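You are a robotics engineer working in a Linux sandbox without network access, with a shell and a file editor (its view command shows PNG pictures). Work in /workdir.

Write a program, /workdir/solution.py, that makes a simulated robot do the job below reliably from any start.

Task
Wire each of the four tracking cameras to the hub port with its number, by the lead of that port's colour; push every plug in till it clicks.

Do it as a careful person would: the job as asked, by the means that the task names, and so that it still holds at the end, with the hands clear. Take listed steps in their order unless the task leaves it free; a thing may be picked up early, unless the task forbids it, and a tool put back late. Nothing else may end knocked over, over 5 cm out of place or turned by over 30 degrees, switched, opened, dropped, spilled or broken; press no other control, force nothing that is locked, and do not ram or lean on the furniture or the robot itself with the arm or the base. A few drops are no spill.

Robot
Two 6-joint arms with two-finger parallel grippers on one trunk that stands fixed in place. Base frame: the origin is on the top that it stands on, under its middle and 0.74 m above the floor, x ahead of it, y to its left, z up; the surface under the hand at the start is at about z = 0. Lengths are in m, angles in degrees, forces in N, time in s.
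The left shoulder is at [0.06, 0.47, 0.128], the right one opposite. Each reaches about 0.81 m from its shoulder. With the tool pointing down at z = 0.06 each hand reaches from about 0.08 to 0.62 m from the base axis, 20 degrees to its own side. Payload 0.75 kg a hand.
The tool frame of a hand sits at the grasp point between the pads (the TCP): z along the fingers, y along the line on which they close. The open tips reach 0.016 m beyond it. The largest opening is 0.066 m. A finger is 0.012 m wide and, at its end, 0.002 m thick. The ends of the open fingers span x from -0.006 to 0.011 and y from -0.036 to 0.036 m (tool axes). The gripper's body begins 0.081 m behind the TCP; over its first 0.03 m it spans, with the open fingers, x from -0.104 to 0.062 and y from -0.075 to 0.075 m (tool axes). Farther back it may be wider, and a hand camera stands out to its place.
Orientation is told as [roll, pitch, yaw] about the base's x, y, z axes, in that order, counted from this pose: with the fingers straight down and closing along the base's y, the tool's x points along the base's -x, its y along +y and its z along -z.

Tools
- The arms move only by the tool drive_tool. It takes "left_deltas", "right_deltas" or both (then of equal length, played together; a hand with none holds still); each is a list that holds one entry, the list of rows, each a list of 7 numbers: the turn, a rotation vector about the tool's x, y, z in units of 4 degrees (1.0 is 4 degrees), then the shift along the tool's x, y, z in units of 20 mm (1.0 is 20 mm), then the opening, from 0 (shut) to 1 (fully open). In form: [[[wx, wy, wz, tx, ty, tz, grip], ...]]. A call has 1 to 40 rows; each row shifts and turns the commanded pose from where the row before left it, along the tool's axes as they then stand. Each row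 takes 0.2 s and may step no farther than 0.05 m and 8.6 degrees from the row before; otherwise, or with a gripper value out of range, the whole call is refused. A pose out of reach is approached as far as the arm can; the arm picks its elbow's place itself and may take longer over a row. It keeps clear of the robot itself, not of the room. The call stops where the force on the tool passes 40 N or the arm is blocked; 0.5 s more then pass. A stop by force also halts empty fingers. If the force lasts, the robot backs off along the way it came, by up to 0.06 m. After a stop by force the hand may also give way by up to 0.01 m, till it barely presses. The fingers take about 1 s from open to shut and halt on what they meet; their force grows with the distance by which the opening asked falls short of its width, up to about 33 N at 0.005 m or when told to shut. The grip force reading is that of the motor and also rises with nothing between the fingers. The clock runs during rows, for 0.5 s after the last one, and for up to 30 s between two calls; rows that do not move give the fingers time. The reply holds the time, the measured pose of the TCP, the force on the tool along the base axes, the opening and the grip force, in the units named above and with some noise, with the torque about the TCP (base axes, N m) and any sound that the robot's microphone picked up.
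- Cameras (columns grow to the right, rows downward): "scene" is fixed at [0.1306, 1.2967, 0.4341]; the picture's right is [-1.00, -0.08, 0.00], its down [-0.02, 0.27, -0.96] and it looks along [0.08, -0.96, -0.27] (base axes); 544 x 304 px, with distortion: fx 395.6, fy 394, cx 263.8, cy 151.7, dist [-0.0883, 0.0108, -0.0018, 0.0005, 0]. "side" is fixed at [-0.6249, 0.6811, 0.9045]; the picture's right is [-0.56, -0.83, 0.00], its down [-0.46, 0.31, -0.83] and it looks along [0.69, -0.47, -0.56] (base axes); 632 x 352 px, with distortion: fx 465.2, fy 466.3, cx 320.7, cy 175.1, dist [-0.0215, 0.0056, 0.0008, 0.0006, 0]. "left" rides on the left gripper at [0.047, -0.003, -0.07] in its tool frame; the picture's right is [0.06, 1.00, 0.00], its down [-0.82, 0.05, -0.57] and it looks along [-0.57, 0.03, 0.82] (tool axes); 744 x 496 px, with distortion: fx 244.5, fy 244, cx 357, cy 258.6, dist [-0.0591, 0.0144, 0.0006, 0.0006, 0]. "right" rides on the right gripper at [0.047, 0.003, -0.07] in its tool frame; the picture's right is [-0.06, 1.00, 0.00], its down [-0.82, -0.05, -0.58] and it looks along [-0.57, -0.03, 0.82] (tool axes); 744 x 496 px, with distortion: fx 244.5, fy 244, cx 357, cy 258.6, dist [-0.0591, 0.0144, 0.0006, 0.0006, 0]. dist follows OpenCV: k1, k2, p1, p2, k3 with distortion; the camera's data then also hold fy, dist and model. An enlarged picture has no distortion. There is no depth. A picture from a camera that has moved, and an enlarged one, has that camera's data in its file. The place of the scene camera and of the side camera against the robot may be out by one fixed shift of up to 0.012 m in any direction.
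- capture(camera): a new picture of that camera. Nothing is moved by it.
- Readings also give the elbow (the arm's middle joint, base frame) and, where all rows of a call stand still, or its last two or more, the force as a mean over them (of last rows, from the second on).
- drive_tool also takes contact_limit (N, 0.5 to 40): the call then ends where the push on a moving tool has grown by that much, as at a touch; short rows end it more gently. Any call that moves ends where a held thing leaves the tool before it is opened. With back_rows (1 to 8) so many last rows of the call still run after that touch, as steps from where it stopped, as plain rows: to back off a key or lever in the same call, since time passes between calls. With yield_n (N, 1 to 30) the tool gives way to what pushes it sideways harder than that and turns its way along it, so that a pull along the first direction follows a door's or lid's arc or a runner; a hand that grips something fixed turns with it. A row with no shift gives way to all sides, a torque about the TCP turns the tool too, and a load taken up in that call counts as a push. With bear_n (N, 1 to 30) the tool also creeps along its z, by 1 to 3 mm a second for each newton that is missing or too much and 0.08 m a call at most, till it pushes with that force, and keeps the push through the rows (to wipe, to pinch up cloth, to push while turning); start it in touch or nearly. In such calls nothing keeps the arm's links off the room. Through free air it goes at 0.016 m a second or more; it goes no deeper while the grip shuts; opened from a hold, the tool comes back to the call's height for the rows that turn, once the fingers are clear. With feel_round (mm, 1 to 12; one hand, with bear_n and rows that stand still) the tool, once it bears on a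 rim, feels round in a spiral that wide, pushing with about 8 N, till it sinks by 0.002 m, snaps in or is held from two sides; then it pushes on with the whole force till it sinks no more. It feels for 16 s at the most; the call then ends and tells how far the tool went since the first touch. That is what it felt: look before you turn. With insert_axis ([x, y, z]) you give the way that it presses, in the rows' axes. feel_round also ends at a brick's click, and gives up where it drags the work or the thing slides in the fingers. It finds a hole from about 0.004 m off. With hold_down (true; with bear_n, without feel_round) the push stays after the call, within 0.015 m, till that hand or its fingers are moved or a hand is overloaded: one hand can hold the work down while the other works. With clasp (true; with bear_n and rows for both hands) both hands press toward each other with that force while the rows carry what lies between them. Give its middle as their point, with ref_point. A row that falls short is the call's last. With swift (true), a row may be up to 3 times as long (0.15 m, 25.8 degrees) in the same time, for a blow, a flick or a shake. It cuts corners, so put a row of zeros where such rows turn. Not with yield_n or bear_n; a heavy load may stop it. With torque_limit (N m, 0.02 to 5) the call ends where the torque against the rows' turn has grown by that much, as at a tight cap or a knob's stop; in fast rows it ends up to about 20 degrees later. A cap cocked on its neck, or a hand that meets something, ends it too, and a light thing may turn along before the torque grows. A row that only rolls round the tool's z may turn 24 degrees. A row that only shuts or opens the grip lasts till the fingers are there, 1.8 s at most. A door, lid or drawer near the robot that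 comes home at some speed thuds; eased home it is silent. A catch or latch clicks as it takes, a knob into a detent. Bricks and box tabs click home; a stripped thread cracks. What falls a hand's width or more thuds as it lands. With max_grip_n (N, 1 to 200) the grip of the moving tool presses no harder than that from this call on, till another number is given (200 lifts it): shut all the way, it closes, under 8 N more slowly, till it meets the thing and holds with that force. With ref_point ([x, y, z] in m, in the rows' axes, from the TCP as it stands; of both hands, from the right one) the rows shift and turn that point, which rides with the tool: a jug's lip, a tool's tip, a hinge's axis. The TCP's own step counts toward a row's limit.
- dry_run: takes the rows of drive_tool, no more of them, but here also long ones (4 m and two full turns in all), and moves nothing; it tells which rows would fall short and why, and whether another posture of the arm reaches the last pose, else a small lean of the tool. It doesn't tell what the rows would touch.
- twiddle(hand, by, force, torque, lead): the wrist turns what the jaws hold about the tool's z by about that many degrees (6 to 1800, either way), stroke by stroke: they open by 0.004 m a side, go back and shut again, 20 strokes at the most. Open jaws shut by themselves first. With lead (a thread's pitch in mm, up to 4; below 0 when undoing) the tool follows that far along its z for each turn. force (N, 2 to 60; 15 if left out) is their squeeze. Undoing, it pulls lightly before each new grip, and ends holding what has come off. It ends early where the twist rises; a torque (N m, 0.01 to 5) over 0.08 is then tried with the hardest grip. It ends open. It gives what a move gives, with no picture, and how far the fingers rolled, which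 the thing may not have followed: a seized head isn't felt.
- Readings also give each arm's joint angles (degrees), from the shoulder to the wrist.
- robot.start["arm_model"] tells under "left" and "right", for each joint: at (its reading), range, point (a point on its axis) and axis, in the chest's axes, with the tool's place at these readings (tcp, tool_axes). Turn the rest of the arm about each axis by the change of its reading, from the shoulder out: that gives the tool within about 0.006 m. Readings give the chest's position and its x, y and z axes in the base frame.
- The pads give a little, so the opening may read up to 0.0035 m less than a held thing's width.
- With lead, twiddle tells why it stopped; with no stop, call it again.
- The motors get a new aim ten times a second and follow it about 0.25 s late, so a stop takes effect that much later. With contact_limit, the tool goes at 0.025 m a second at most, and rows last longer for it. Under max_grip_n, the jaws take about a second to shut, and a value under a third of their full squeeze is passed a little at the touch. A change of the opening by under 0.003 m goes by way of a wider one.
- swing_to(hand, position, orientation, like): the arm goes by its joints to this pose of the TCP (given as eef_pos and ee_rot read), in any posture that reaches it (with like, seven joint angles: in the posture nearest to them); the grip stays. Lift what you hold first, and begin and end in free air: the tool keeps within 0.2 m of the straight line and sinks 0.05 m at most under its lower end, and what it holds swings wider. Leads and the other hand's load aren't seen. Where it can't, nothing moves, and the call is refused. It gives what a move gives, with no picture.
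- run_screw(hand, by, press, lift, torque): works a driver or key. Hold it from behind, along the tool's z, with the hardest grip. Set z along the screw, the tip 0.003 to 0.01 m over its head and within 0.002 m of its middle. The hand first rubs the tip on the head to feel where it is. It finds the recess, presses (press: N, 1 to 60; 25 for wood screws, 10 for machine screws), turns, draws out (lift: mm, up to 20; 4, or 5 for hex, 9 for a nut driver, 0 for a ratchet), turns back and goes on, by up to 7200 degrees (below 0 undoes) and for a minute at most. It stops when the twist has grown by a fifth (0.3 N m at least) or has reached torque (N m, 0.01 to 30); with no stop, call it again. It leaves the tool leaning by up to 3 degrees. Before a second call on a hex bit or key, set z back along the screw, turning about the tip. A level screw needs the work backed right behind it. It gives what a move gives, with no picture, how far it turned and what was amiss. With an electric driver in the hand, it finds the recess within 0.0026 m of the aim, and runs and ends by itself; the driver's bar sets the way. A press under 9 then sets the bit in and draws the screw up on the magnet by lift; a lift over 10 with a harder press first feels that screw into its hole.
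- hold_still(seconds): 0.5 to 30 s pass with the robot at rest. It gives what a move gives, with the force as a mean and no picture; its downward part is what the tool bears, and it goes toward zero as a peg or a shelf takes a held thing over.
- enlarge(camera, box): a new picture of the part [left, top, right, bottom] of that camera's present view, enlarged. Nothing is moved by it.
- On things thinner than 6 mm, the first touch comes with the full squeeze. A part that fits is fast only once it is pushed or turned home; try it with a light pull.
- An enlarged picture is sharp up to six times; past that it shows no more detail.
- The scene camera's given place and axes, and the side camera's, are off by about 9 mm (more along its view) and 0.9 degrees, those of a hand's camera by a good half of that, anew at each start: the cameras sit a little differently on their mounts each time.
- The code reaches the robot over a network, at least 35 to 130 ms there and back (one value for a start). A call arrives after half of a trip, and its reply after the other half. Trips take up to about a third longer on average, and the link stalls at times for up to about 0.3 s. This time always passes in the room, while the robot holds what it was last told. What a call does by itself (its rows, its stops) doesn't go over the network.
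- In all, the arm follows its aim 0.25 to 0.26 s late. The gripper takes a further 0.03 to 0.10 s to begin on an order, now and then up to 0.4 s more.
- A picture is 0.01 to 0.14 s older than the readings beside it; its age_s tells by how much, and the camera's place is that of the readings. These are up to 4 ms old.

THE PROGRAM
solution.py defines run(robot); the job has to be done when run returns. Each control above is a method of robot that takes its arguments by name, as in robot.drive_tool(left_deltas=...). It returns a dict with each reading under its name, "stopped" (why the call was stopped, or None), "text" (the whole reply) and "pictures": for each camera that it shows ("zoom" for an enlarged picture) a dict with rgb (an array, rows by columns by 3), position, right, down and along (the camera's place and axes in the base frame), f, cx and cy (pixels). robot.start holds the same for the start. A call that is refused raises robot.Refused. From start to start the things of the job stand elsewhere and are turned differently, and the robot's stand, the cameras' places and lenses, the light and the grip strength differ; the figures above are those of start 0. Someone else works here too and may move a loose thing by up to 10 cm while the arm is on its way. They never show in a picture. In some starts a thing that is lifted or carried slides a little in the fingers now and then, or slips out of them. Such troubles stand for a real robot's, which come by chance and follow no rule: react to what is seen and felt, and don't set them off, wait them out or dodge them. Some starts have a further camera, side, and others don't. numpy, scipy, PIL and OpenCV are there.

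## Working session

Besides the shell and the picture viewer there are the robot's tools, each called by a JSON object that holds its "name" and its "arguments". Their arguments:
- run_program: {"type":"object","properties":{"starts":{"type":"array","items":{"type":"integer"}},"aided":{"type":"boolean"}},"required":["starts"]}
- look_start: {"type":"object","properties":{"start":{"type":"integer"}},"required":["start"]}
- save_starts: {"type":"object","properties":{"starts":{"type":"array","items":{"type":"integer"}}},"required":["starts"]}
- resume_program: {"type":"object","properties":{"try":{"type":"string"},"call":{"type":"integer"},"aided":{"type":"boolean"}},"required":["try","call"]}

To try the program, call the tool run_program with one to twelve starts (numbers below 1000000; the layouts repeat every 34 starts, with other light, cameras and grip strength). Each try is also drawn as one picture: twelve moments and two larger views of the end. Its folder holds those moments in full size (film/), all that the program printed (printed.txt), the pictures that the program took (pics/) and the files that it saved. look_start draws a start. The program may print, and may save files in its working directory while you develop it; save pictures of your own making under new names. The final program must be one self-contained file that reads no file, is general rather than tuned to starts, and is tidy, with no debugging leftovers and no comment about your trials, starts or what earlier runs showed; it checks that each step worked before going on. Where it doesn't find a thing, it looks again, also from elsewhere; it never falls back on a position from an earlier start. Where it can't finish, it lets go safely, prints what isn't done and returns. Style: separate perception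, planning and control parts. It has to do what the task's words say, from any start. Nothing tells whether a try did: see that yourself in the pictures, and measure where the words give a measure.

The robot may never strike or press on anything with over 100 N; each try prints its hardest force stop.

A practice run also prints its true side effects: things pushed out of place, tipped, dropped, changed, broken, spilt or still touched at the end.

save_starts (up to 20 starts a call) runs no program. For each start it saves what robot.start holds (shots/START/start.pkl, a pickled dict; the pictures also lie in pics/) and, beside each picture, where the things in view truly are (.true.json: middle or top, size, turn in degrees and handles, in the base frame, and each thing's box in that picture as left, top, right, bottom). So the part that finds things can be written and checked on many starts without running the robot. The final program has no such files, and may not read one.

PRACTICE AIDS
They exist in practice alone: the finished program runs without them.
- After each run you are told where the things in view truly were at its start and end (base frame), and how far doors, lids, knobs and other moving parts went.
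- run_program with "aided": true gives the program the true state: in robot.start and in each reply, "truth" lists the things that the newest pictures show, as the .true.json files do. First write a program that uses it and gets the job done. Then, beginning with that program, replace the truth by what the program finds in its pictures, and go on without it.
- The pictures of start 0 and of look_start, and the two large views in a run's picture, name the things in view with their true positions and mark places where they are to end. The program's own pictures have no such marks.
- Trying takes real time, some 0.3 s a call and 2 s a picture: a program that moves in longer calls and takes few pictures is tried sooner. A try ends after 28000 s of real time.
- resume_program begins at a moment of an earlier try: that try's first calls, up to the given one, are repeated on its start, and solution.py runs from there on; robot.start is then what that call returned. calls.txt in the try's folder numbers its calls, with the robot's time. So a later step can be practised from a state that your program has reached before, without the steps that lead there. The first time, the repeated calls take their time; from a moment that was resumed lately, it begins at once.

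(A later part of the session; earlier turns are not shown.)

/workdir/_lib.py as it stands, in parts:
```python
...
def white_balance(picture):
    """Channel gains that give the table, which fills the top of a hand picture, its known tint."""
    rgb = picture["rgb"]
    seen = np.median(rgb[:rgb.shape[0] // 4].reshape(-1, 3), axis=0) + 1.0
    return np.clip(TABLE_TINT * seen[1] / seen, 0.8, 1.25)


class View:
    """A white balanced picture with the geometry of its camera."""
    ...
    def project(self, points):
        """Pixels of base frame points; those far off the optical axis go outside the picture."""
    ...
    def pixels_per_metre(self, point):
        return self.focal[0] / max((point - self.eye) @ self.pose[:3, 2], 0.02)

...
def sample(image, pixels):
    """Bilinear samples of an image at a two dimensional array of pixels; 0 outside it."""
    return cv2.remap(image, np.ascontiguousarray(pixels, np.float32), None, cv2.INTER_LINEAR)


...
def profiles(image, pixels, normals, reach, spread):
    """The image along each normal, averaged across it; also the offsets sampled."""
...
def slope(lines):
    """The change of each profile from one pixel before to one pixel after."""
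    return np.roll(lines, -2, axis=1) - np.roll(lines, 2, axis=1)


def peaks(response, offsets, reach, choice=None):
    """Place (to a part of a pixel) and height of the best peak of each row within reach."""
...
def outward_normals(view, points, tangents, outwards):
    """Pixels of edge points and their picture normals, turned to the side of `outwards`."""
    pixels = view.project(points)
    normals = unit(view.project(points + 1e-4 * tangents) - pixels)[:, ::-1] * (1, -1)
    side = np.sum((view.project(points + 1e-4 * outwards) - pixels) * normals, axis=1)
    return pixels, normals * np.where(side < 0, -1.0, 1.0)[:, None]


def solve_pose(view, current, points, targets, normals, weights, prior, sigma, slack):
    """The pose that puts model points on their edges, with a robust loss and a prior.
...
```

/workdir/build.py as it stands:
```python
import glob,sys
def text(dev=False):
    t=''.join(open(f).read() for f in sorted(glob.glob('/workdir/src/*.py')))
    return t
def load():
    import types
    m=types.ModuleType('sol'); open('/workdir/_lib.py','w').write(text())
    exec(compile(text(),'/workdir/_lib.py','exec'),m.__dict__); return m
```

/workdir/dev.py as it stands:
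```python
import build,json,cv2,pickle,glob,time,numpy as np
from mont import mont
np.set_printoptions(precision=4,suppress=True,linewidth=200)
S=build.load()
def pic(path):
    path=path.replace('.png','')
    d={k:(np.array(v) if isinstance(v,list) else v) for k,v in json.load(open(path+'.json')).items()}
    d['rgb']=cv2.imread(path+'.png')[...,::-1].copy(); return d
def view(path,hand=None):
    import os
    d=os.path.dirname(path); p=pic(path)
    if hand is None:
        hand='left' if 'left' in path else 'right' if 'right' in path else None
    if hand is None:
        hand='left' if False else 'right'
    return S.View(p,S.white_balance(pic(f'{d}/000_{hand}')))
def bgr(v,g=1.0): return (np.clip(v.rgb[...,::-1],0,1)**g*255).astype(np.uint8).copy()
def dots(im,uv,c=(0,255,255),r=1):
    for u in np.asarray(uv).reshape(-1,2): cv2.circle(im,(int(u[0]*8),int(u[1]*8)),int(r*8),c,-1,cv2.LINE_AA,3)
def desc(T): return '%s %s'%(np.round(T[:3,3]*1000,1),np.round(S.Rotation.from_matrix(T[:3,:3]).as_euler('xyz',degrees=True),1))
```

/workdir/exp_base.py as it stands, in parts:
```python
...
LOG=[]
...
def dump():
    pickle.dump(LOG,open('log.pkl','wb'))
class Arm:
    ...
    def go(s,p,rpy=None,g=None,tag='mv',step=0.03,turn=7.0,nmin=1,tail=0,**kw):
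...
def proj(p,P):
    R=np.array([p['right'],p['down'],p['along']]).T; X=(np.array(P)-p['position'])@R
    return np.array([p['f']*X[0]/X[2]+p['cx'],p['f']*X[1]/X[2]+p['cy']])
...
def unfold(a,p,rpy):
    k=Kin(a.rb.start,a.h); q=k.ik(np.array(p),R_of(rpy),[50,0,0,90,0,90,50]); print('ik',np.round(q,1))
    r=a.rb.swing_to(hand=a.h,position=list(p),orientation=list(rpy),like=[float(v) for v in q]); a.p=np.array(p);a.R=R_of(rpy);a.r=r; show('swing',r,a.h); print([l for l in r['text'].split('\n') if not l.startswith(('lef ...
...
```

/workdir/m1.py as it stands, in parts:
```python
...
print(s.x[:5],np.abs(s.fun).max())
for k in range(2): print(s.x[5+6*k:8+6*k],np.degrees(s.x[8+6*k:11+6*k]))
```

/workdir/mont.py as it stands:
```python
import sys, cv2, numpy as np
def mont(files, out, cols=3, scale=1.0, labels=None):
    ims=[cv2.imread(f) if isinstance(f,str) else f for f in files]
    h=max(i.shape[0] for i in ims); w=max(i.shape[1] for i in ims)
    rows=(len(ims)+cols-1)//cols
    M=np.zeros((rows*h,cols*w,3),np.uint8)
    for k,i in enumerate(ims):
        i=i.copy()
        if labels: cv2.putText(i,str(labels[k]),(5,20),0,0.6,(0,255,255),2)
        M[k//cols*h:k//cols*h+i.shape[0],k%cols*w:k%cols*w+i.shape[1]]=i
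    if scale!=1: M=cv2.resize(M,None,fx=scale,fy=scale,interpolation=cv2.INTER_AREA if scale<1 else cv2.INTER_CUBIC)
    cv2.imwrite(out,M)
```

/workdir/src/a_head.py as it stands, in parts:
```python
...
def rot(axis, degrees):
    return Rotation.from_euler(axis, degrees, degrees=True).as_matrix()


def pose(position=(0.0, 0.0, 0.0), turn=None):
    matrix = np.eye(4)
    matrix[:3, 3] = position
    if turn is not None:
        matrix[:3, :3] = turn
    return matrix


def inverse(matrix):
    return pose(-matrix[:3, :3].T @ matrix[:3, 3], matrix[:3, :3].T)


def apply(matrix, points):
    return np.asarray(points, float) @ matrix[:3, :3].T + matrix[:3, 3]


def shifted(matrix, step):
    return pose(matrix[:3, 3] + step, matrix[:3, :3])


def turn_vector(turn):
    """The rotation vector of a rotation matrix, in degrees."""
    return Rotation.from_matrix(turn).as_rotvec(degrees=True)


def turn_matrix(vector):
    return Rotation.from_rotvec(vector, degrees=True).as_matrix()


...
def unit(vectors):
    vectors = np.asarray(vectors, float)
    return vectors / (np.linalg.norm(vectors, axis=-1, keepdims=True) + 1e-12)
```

View /workdir/v/a.png

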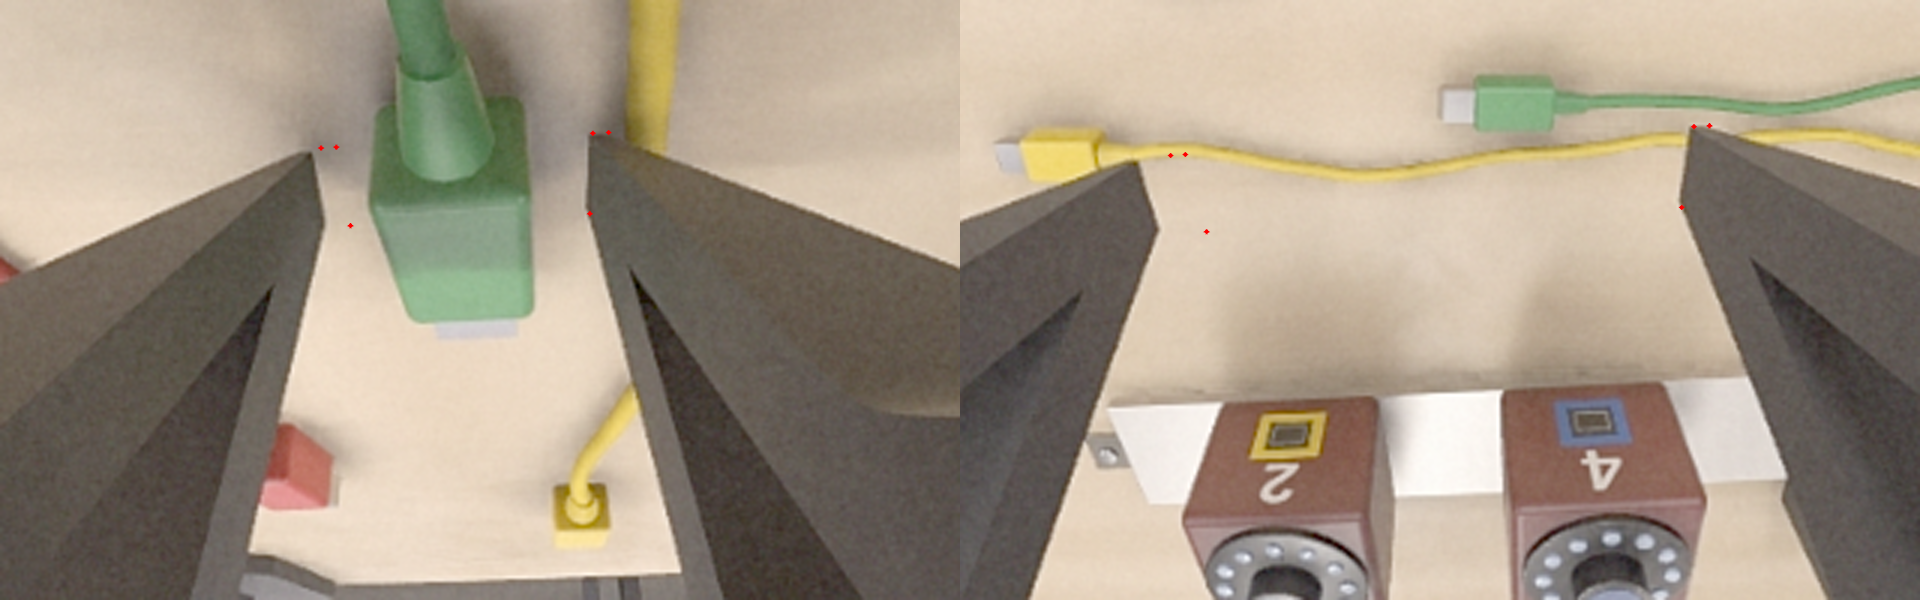

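```bash
cd /workdir; sed -i 's/^TIP = .*/TIP = np.array([0.0128, 0.012, 0.0082])/' src/a_head.py
cat > src/e_finger.py <<'E'
# ------------------------------------------------------------------------ fingertips

# Three edges of the +y finger as its camera sees them, in tool axes with the jaws shut:
# start, end and the direction away from the finger.
FINGER_EDGES = np.array([
    [(0.0050, 0.0, 0.0160), (-0.0050, 0.0, 0.0160), (0, -1, 0)],
    [(-0.0063, 0.0, 0.0140), (-0.0090, 0.0, -0.0100), (0, -1, 0)],
    [(0.0063, 0.0017, 0.0145), (0.0085, 0.0100, -0.0050), (1, 0, 0)]])


def finger_edges(opening, count=10):
    rows = []
    for side, (start, end, away) in itertools.product((-1, 1), FINGER_EDGES):
        points = np.linspace(start, end, count) + (0, opening / 2, 0)
        rows.append(np.c_[points, np.tile(np.r_[unit(end - start), away], (count, 1))]
                    * np.tile((1, side, 1), 3))
    rows = np.vstack(rows)
    return rows[:, :3], rows[:, 3:6], rows[:, 6:]


def fit_fingers(view, tool, opening):
    """Where a picture shows the tool, which the readings put at `tool`; also the share seen."""
    points, tangents, outwards = finger_edges(opening)
    light = np.log(view.rgb.mean(axis=2) + 0.05)
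    turn = tool[:3, :3].T
    _, normals = outward_normals(view, apply(tool, points), tangents @ turn, outwards @ turn)
    scale = view.pixels_per_metre(tool[:3, 3])
    shifts = np.array(list(itertools.product(np.arange(-0.009, 0.0091, 0.001), repeat=3)))
    pixels = view.project(apply(tool, points) + shifts[:, None])
    rise = sample(light, pixels + 0.0009 * scale * normals) - sample(
        light, pixels - 0.0009 * scale * normals)
    current = guess = shifted(tool, shifts[np.argmax(np.clip(rise, -0.5, 0.5).sum(axis=1))])
    for span in (0.0015 * scale, 0.0008 * scale):
        pixels, normals = outward_normals(view, apply(current, points), tangents @ turn,
                                          outwards @ turn)
        lines, offsets = profiles(view.rgb.mean(axis=2), pixels, normals, span, 1.0)
        found, strength = peaks(slope(lines), offsets, span)
        current, error = solve_pose(view, current, points, pixels + found[:, None] * normals,
                                    normals, np.clip(strength / 0.08, 0, 1), guess,
                                    [0.003] * 3 + [0.3] * 3, 0.7)
    return current, np.mean((np.abs(error) < 0.0004 * scale) & (strength > 0.02))


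E
cat > t5.py <<'E'
from dev import *
from scipy.optimize import least_squares
R0=np.diag([-1.,1,-1])
def tool(r,h): return S.pose(r[h+'_eef_pos'],S.rot('xyz',r[h+'_ee_rot'])@R0)
data=[]
for i in range(36):
    s=pickle.load(open(f'shots/{i}/start.pkl','rb'))
    for h in S.HANDS: data.append((S.View(s['pictures'][h],S.white_balance(s['pictures'][h])),tool(s,h),s[h+'_opening']))
L=pickle.load(open('runs/006_start0/log.pkl','rb'));caps=[r for t,r in L if t=='cap']
for k in (0,1):
  r=caps[k]; v=S.View(r['pictures']['right'],S.white_balance(pic('runs/006_start0/pics/000_right'))); data.append((v,v.pose@S.inverse(data[1][0].pose)@data[1][1],r['pose']['right_opening']))
for it in range(4):
    obs=[];offs=[]
    for v,T,o in data:
        F,seen=S.fit_fingers(v,T,o); D=S.inverse(T)@F; offs.append(np.r_[D[:3,3]*1000,S.turn_vector(D[:3,:3]),seen])
        pts,tan,out=S.finger_edges(o)
        px,nr=S.outward_normals(v,S.apply(F,pts),tan@F[:3,:3].T,out@F[:3,:3].T)
        Ln,off=S.profiles(v.rgb.mean(2),px,nr,6,1); f,st=S.peaks(S.slope(Ln),off,6)
        obs.append((v,T,D,o,px+f[:,None]*nr,nr,st>0.08))
    offs=np.array(offs); print(offs[:72].mean(0),offs[:72].std(0),offs[[1,72,73]])
    if it==3: break
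    use=[k for k in range(len(obs)) if obs[k][6].mean()>0.7][-30:]
    E0=S.FINGER_EDGES.copy()
    def setE(x):
        E=E0.copy(); E[0,0,2]+=x[0];E[0,1,2]+=x[0]; E[1,0,0]+=x[1];E[1,1,0]+=x[2];E[2,0,0]+=x[3];E[2,1,0]+=x[4];E[2,1,1]+=x[5];E[2,0,1]+=x[6]; E[:,:2,1]+=x[7]; S.FINGER_EDGES=E
    def res(x):
        setE(x[:8]/1000);r=[x[:8]*0.1]
        y=x[8:].reshape(-1,6); ms=[]
        for k,yy in zip(use,y):
            v,T,D,o,t,nr,ok=obs[k]; M=S.pose(yy[:3]/1000,S.turn_matrix(yy[3:]))
            r.append(((v.project(S.apply(T@M,S.finger_edges(o)[0]))-t)*nr).sum(1)[ok]); r.append(yy[3:]/0.5*0.3)
        r.append((y[-1,:3]-y[-2,:3])); 
        r.append((y[:,:3].mean(0)-offs[use,:3].mean(0)+offs[:72,:3].mean(0))*3)
        return np.concatenate(r)
    s=least_squares(res,np.r_[np.zeros(8),offs[use,:6].ravel()],loss='soft_l1',max_nfev=12); setE(s.x[:8]/1000); print(s.x[:8],np.median(np.abs(s.fun)))
print(S.FINGER_EDGES*1000); print(np.round(offs[:72,[0,1,2,6]],1).T); print(np.linalg.norm(offs[:72,:3],axis=1).round(1))
E
time python3 t5.py
```

```text
[ 2.7402 -1.0854  0.3655 -0.0008  0.022   0.0046  0.6292] [4.4112 3.1003 4.8343 0.1489 0.0439 0.169  0.1287] [[ 1.7506 -3.0332 -6.9522 -0.0189  0.0362  0.0353  0.5   ]
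 [ 4.9756 -3.0192 -6.8282  0.0195  0.0173 -0.0268  0.6833]
 [ 4.9939 -3.0687 -6.7627 -0.0851  0.0146  0.0005  0.65  ]]
[11.6012 -2.9847 -4.4276 -0.4158  2.9562  0.6467  4.7356  3.9728] 0.14812315887156746
[-0.4732 -0.7138 -0.8238 -0.0093  0.0676  0.0512  0.6505] [5.0563 3.2035 5.501  0.1956 0.0761 0.2578 0.1374] [[-1.3655 -3.9309 -9.0506 -0.3687 -0.0639  0.269   0.5667]
 [-2.5291 -4.036   0.8167  0.3056 -0.0858 -0.2744  0.85  ]
 [-2.5756 -4.0177  0.931   0.3336 -0.0895 -0.2806  0.85  ]]
[10.0092 -9.2688 -9.4346 -1.861  -2.1204  0.8242  0.9528  4.0407] 0.13025837694104858
[ 0.3408 -0.8562 -0.1941  0.0056  0.0124  0.0195  0.6282] [5.4392 3.4007 5.1947 0.2327 0.0998 0.2842 0.1332] [[-5.8511  1.6558  9.7776 -0.1029  0.0161  0.1042  0.3833]
 [-5.2591 -4.7741  7.9869  0.1592 -0.1616 -0.2042  0.6833]
 [-5.2265 -4.6786  7.8663  0.1169 -0.1674 -0.168   0.7333]]
[-4.5348  3.6468  4.0883  1.2332  0.7916  0.5496 -1.4356 -1.5729] 0.16187688806866438
[-0.2217 -0.801  -0.1851  0.0167  0.0787  0.0117  0.6734] [5.2549 3.2426 5.4272 0.2693 0.0898 0.2689 0.153 ] [[-2.7838 -4.0861 -8.4893 -0.1275  0.0103  0.1504  0.4333]
 [-4.6491 -4.4778  5.8533  0.2246 -0.0526 -0.2346  0.7167]
 [-4.5022 -4.3921  5.4737  0.1444 -0.0391 -0.2117  0.7833]]
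[[[    5.         6.4406    33.0757]
  [   -5.         6.4406    33.0757]
  [    0.     -1000.         0.    ]]

 [[  -14.9067     6.4406    14.    ]
  [  -18.7739     6.4406   -10.    ]
  [    0.     -1000.         0.    ]]

 [[    5.2565    12.3933    14.5   ]
  [   10.1273    18.4611    -5.    ]
  [ 1000.         0.         0.    ]]]
[[ -0.2  -2.8   1.    2.2  -1.2   6.1   4.4   5.7  -2.8   5.   -6.3   4.3  -3.1  -4.7  -8.5   6.6  -5.7  -1.1  -1.   -0.3   3.5  -5.2  -1.4  -2.5  -1.6   0.9  -6.    0.1  -4.7   4.    3.6   6.9
    0.2   1.9  -5.3   1.1  -1.4  -7.    0.3  -8.7   2.2  10.2  -5.6   7.9  -2.7  -5.9   6.9  -0.7   6.3   2.7   8.7  -6.1  -0.5   9.2   8.8  -6.5  -9.8   9.2   1.6  -4.   -5.7  -6.1   6.1  -3.1
    1.9   2.4  -1.6  -7.8   1.   -7.9 -10.6   7.3]
 [  6.3  -4.1  -2.1   0.2  -2.5  -0.7  -2.4  -4.   -0.6   1.1  -2.3  -5.1   2.    0.8   0.4  -0.5  -5.9  -5.   -4.   -0.6   2.1   2.6   3.5  -4.8  -2.6  -1.4   1.8  -0.4  -0.1  -3.1  -1.8  -5.6
    3.5  -1.9   0.8   0.9   6.1  -8.4   2.2   1.1   5.8   5.1   1.6  -2.3  -0.7  -2.4   2.5   0.3   2.6  -1.7   4.5  -0.8  -3.2  -6.4  -3.2  -4.4   0.7  -1.1   2.   -8.8   0.8   3.4   2.9  -3.3
   -0.5  -3.1  -1.   -2.7  -0.9  -3.9  -0.   -4.7]
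 [ -1.4  -8.5  -1.9   6.    1.6  -8.3  -9.8  -7.8   6.6 -11.4   2.   -1.3   0.5  -4.9   4.4  -6.3   6.8  -1.8   4.1  -0.3  -8.6  -1.6   3.2   8.3  -3.3   0.8   7.9  -2.4   1.3  -6.8  -0.   -1.2
    1.9   7.5   4.    4.5   3.2   9.8   7.1  -8.3  -5.3 -10.5   1.7  -9.7   3.4   2.4  -2.2   5.1  -4.8  -2.3  -0.8   4.2  -2.   -1.4  -8.5   2.3   8.1   1.1   0.9  -7.    8.   -1.   -2.   -1.5
   -1.7   5.8  -5.4   6.1  -0.3   9.5   4.4  -5.5]
 [  0.8   0.4   0.7   0.3   0.8   0.8   0.6   0.4   0.6   0.5   0.8   0.8   0.7   0.8   0.8   0.8   0.6   0.8   0.7   0.7   0.7   0.5   0.9   0.8   0.8   0.6   0.8   0.7   0.5   0.8   0.8   0.4
    0.7   0.8   0.8   0.8   0.8   0.5   0.6   0.4   0.8   0.8   0.9   0.7   0.6   0.8   0.8   0.8   0.4   0.6   0.8   0.8   0.7   0.7   0.5   0.6   0.5   0.7   0.8   0.3   0.8   0.5   0.8   0.8
    0.6   0.8   0.4   0.4   0.5   0.5   0.9   0.8]]
[ 6.5  9.8  3.   6.4  3.3 10.3 11.  10.5  7.2 12.5  7.   6.8  3.7  6.8  9.6  9.1 10.7  5.4  5.8  0.7  9.5  6.   4.9  9.9  4.5  1.8 10.   2.5  4.9  8.4  4.1  8.9  4.   8.   6.7  4.7  7.1 14.7  7.4
 12.1  8.1 15.5  6.1 12.7  4.4  6.8  7.6  5.1  8.3  4.   9.8  7.5  3.8 11.3 12.7  8.1 12.8  9.3  2.7 12.   9.8  7.1  7.1  4.8  2.6  7.   5.7 10.2  1.4 13.  11.5 10.3]
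real	1m2.937s
user	1m2.405s
sys	0m4.640s
```

```bash
cd /workdir; cat > t6.py <<'E'
from dev import *
from scipy.optimize import least_squares
R0=np.diag([-1.,1,-1])
def tool(r,h): return S.pose(r[h+'_eef_pos'],S.rot('xyz',r[h+'_ee_rot'])@R0)
s0=pickle.load(open('shots/0/start.pkl','rb')); v=S.View(s0['pictures']['right'],np.ones(3)); v.pose=S.inverse(tool(s0,'right'))@v.pose; v.eye=v.pose[:3,3]; print(desc(v.pose))
U=lambda p,x0:(np.array(p)-(x0,0)-1)/3+(200,170)
O=[(0.033,-1,0,(311,152),(325,222),(247,555),(0,300)),(0.033,1,0,(591,135),(588,213),(681,575),(960,268)),(0.0659,-1,960,(1139,161),(1158,230),(1029,598),(960,229)),(0.0659,1,960,(1690,128),(1682,205),(1786,478),(1920,202))]
def dl(p,a,b):
    d=S.unit(b-a); return d[0]*(p-a)[1]-d[1]*(p-a)[0]
def res(x):
    M=S.pose(x[:3]/1000,S.turn_matrix(x[3:6])); r=[x[3:6],[x[11]*.3,(x[7]-16)*.3]]
    for o,s,x0,A,B,F,Q in O:
        P=np.array([[x[6],x[11],x[7]],[-6,x[11],16],[x[8],x[11],-14],[x[9],x[10],-14],[x[6],x[11]+x[12],x[7]]])/1000+(0,o/2,0); P[:,1]*=s
        u=v.project(S.apply(M,P)); r+=[u[0]-U(A,x0),u[1]-U(B,x0),[dl(U(F,x0),u[1],u[2]),dl(U(Q,x0),u[4],u[3]),dl(U(A,x0),u[4],u[3])*.3]]
    r.append([(x[9]-11)*.01]); return np.concatenate(r)
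s=least_squares(res,[0,0,0,0,0,0,6,16,-9,9,10,0,1]);print(s.x,np.abs(s.fun).max())
E
python3 t6.py
```

```text
[ 46.6   2.  -70.2] [-35.1  -0.   93.4]
[  2.2595  -2.8569  -2.6353   0.7232  -0.0101   0.2626   4.4874  16.6782 -10.6126   7.4196  22.5039   1.7549   0.6838] 2.750272034121423
```

```bash
cd /workdir; sed -i 's/\[x\[8\],x\[11\],-14\]/[x[8],x[13],-14]/; s/9,10,0,1\]);/9,10,0,1,0]);/; s/print(s.x,np.abs(s.fun).max())/print(s.x,s.fun.round(1))/' t6.py; python3 t6.py
```

```text
[ 46.6   2.  -70.2] [-35.1  -0.   93.4]
[  5.2445  -2.974   -7.582   -0.1883  -0.0087  -0.1147   3.8423  16.6809 -16.7509   2.3908  31.9234   0.0733   1.2118   2.8578] [-0.2 -0.  -0.1  0.   0.2  0.1 -0.2 -0.1  0.7  0.2 -1.5 -0.4 -0.3  0.3  0.2 -0.7  0.  -0.7  0.3 -0.3 -0.6  0.   0.3  0.1  1.5 -0.5  0.1  0.4 -0.3 -0.2  0.4  0.2  0.3 -0.1]
```

```bash
cd /workdir; python3 - <<'E'
s=open('src/e_finger.py').read()
a=s.index('    [(0.0050');b=s.index('\n\n\ndef finger_edges')
s=s[:a]+'''    [(0.0030, 0.0, 0.0166), (-0.0052, 0.0, 0.0161), (0, -1, 0)],
    [(-0.0065, 0.0001, 0.0145), (-0.0132, 0.0019, -0.0040), (0, -1, 0)],
    [(0.0037, 0.0025, 0.0154), (0.0030, 0.0180, 0.0000), (1, 0, 0)]])'''+s[b:]
s=s.replace('np.arange(-0.009, 0.0091, 0.001)','np.arange(-0.012, 0.0121, 0.001)')
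open('src/e_finger.py','w').write(s)
s=open('t5.py').read()
s=s.replace('range(4)','range(2)').replace('it==3','it==1').replace("r=[x[:8]*0.1]","r=[x[:8]*np.array([30,30,2,30,2,2,30,30])]").replace("        r.append((y[:,:3].mean(0)-offs[use,:3].mean(0)+offs[:72,:3].mean(0))*3)\n","")
open('t5.py','w').write(s)
E
time python3 t5.py
```

```text
[ 3.9568 -1.0946  0.7615  0.0347  0.0084 -0.0375  0.6958] [4.7771 3.3258 5.5236 0.1237 0.035  0.1819 0.1376] [[ 5.8062 -2.9166 -7.1949  0.1712  0.0708 -0.1943  0.7167]
 [ 5.3972 -3.0215 -6.7896  0.0164  0.0029  0.0654  0.9667]
 [ 5.4293 -3.0211 -6.8564  0.008  -0.0173  0.067   0.9833]]
[-0.015  -0.0851 -0.3142  0.0796  1.6723 -1.1662  0.0121 -0.0074] 0.20119032606503415
[ 3.8391 -1.0896  0.5575 -0.0125 -0.0036  0.023   0.8058] [4.8841 3.3733 5.5428 0.126  0.0539 0.226  0.1665] [[ 5.4637 -3.0125 -7.3283 -0.0086  0.0135 -0.0502  0.8167]
 [ 5.1491 -2.9968 -7.2862  0.051   0.069  -0.0236  0.9   ]
 [ 5.1478 -3.0094 -7.3532  0.0005  0.0557  0.0151  0.9   ]]
[[[    3.        -0.0074    16.585 ]
  [   -5.2       -0.0074    16.085 ]
  [    0.     -1000.         0.    ]]

 [[   -6.5851     0.0926    14.5   ]
  [  -13.5142     1.8926    -4.    ]
  [    0.     -1000.         0.    ]]

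 [[    3.7796     2.5047    15.4   ]
  [    4.6723    16.8264     0.    ]
  [ 1000.         0.         0.    ]]]
[[  4.1   5.5   5.2   9.7   3.2   9.8   9.1  12.4   1.8   8.7  -1.5   8.3   1.4  -0.2  -3.6  10.3  -4.5   3.3   3.3   4.    7.5   4.    3.1   2.3   2.7   5.1  -1.1   4.4  -7.3   7.8   7.7  12.5
    0.6   6.2  -0.6   5.4   3.    2.5   3.9  -3.3   6.   12.2  -1.   11.4  -0.1  -1.3  10.6   3.8   0.6   5.5  12.4  -1.3   3.8  12.8   0.4  -1.8  -4.7  12.7   5.9   2.4  -1.   -5.4  10.1   1.4
    5.7   6.8   3.2   1.9   7.4   1.3  -5.3   3.3]
 [  5.2  -3.   -2.4   2.7  -2.7  -0.2  -1.6  -1.2  -0.9   0.9  -2.6  -3.9   1.4   1.   -0.    0.   -2.8  -4.1  -4.1  -0.2   1.6   2.8   2.8  -3.8  -2.6  -0.9   1.3   0.   -4.2  -2.4  -1.8  -2.
   -0.2  -1.3   0.4   1.1   5.   -9.1   1.7   2.2   4.7   4.8   1.1  -1.7  -2.6  -1.6   1.9   0.7 -11.9  -1.    3.4  -0.2  -3.3  -5.2 -10.2  -3.5   0.3  -0.6   1.7  -8.4   0.1   0.8   2.3  -2.7
   -0.8  -2.4  -1.2  -0.1  -1.8  -2.6  -0.4 -10.3]
 [ -1.6  -7.3  -1.9   5.7   1.2  -7.1 -11.5  -7.7   5.5 -11.2   1.4  -1.2   0.4  -4.3   3.5  -5.4  15.4  -1.7   3.3  -0.4  -7.5  -1.5   2.5   6.8  -3.1   0.6   6.5  -2.2   8.4  -5.8  -0.1  -9.7
   13.4   6.3   3.3   3.8   2.6  -1.4   3.1   4.8  -4.7  -9.1   1.2  -8.1   8.    1.8  -1.8   4.1  10.5  -2.1  -0.7   3.3  -1.9  -1.3  -4.5   1.7   6.6   0.9   0.6  -3.3   6.6   6.1  -1.7  -1.4
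   -3.    4.7  -3.3   6.3  -0.4   7.7   3.4   8.3]
 [  0.8   0.8   0.8   0.6   0.9   0.9   1.    0.5   0.8   0.8   0.7   0.9   0.8   0.9   1.    1.    1.    1.    0.8   0.9   0.8   0.8   0.9   0.9   1.    0.8   0.9   0.9   0.4   1.    0.9   0.6
    0.9   1.    1.    1.    1.    0.8   0.4   0.3   1.    0.5   1.    0.9   0.7   1.    1.    1.    0.6   0.4   0.9   1.    0.8   0.8   0.5   0.8   0.6   0.8   0.9   0.8   0.8   0.7   1.    0.9
    0.5   0.9   0.7   0.7   0.8   0.8   0.8   0.6]]
[ 6.9  9.6  6.  11.6  4.4 12.1 14.8 14.6  5.8 14.2  3.3  9.3  2.   4.4  5.  11.6 16.3  5.5  6.3  4.  10.7  5.1  4.9  8.1  4.9  5.2  6.7  4.9 11.9 10.   7.9 16.  13.4  8.9  3.4  6.7  6.4  9.5  5.3
  6.2  9.  16.   1.9 14.1  8.4  2.7 10.9  5.7 15.9  5.9 12.9  3.5  5.4 13.8 11.2  4.3  8.  12.8  6.1  9.3  6.7  8.2 10.5  3.3  6.5  8.6  4.7  6.6  7.6  8.2  6.3 13.6]
real	0m35.191s
user	0m33.975s
sys	0m3.186s
```

```bash
cd /workdir; python3 - <<'E'
s=open('src/e_finger.py').read()
a=s.index('    [(0.0030');b=s.index('\n\n\ndef finger_edges')
s=s[:a]+'''    [(0.0069, 0.0, 0.0171), (-0.0013, 0.0, 0.0166), (0, -1, 0)],
    [(-0.0027, 0.0001, 0.0150), (-0.0096, 0.0019, -0.0035), (0, -1, 0)],
    [(0.0077, 0.0025, 0.0159), (0.0086, 0.0168, 0.0005), (1, 0, 0)]])'''+s[b:]
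open('src/e_finger.py','w').write(s)
E
cat exp_base.py > solution.py; cat >> solution.py <<'E'
def run(robot):
    a=Arm(robot,'left'); b=Arm(robot,'right')
    unfold(b,[0.24,-0.35,0.2],[0,0,0])
    unfold(a,[0.33,0.55,0.12],[0,0,0])
    sc=robot.start['pictures']['scene']
    for yaw in (0,90):
        a.go([0.33,0.58,0.12],[0,0,yaw],g=0.45,tail=3)
        u=proj(sc,[0.33,0.58,0.19]); r=robot.enlarge(camera='scene',box=[int(u[0]-100),int(u[1]-75),int(u[0]+100),int(u[1]+75)]); r['pose']=a.r; LOG.append(('z',r))
    u=proj(sc,[0.45,0.40,0.05]); r=robot.enlarge(camera='scene',box=[int(u[0]-60),int(u[1]-45),int(u[0]+60),int(u[1]+45)]); LOG.append(('z',r))
    u=proj(sc,[0.06,0.47,0.05]); r=robot.enlarge(camera='scene',box=[int(u[0]-120),int(u[1]-75),int(u[0]+120),int(u[1]+75)]); LOG.append(('z',r))
    dump()
E
```

```text
(no output)
```

{"name": "run_program", "arguments": {"starts": [0]}}

```text
start 0: the program ran to its end; ended at 11 s after 8 calls; force stops 0; side effects: none; picture: runs/007_start0/film.png
truly, at the start (base frame, m): blue lead middle [0.161, -0.041, 0.003]; blue plug middle [0.189, 0.279, 0.008], turned -3.0 degrees; blue plug middle [0.127, -0.361, 0.008], turned 174.0 degrees; red lead middle [0.22, 0.048, 0.003]; red plug middle [0.201, 0.369, 0.008], turned 14.0 degrees; red plug middle [0.228, -0.274, 0.008], turned -178.0 degrees; green lead middle [0.314, 0.147, 0.003]; green plug middle [0.339, 0.467, 0.008], turned -4.0 degrees; green plug middle [0.291, -0.175, 0.008], turned 176.0 degrees; yellow lead middle [0.328, -0.023, 0.003]; yellow plug middle [0.355, 0.298, 0.008], turned -5.0 degrees; yellow plug middle [0.299, -0.343, 0.008], turned 175.0 degrees
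truly, at the end (base frame, m): blue lead middle [0.161, -0.041, 0.003]; blue plug middle [0.189, 0.279, 0.008], turned -3.0 degrees; blue plug middle [0.127, -0.361, 0.008], turned 174.0 degrees; red lead middle [0.22, 0.048, 0.003]; red plug middle [0.201, 0.369, 0.008], turned 14.0 degrees; red plug middle [0.228, -0.274, 0.008], turned -178.0 degrees; green lead middle [0.314, 0.147, 0.003]; green plug middle [0.339, 0.467, 0.008], turned -4.0 degrees; green plug middle [0.291, -0.175, 0.008], turned 176.0 degrees; yellow lead middle [0.328, -0.023, 0.003]; yellow plug middle [0.355, 0.298, 0.008], turned -5.0 degrees; yellow plug middle [0.299, -0.343, 0.008], turned 175.0 degrees
ik [ 33.6 -26.9   0.  121.3   0.   85.7  33.6]
swing t 3.0 [0.2399, -0.349, 0.1968] [-0.6, 0.6, 0.3] F [5.0, 6.2, 4.1] op 0.0659 0.2 
[]
ik [-16.5 -10.4   0.  122.8  -0.   67.7 -16.5]
swing t 4.8 [0.3295, 0.5488, 0.1157] [-0.3, 1.3, 0.0] F [8.5, 1.7, 0.2] op 0.0659 0.1 
[]
mv t 6.3 [0.3264, 0.5759, 0.1144] [-0.5, 1.1, 0.0] F [-4.7, -3.2, -1.4] op 0.03 0.1 
mv t 10.2 [0.326, 0.5774, 0.1147] [1.3, 0.4, 89.3] F [-4.1, -1.6, -2.2] op 0.03 0.1
```

```bash
cd /workdir; cat > t7.py <<'E'
from dev import *
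R0=np.diag([-1.,1,-1])
def tool(r,h): return S.pose(r[h+'_eef_pos'],S.rot('xyz',r[h+'_ee_rot'])@R0)
L=[r for t,r in pickle.load(open('runs/007_start0/log.pkl','rb')) if t=='z']
ims=[]
for k,r in enumerate(L):
    v=S.View(r['pictures']['zoom'],np.ones(3)); im=cv2.resize(bgr(v,0.55),None,fx=1.4,fy=1.4)
    if k<2:
        T=tool(r['pose'],'left'); g=np.arange(-0.12,0.121,0.02)
        P=[( (a,0,z) if k==0 else (0,a,z)) for a in g for z in np.arange(-0.16,0.021,0.02)]
        dots(im,v.project(S.apply(T,P))*1.4,(0,0,255)); dots(im,v.project(T[:3,3])*1.4,(0,255,0),2)
    elif k==2:
        dots(im,v.project([(x,0.45,z) for x in np.arange(0.40,0.52,0.02) for z in np.arange(0,0.141,0.02)])*1.4,(0,0,255))
    else:
        dots(im,v.project([(x,0.47,z) for x in np.arange(-0.1,0.22,0.02) for z in np.arange(0,0.161,0.02)])*1.4,(0,0,255))
    ims.append(im)
mont(ims,'v/a.png',2)
E
python3 t7.py
```

```text
(no output)
```

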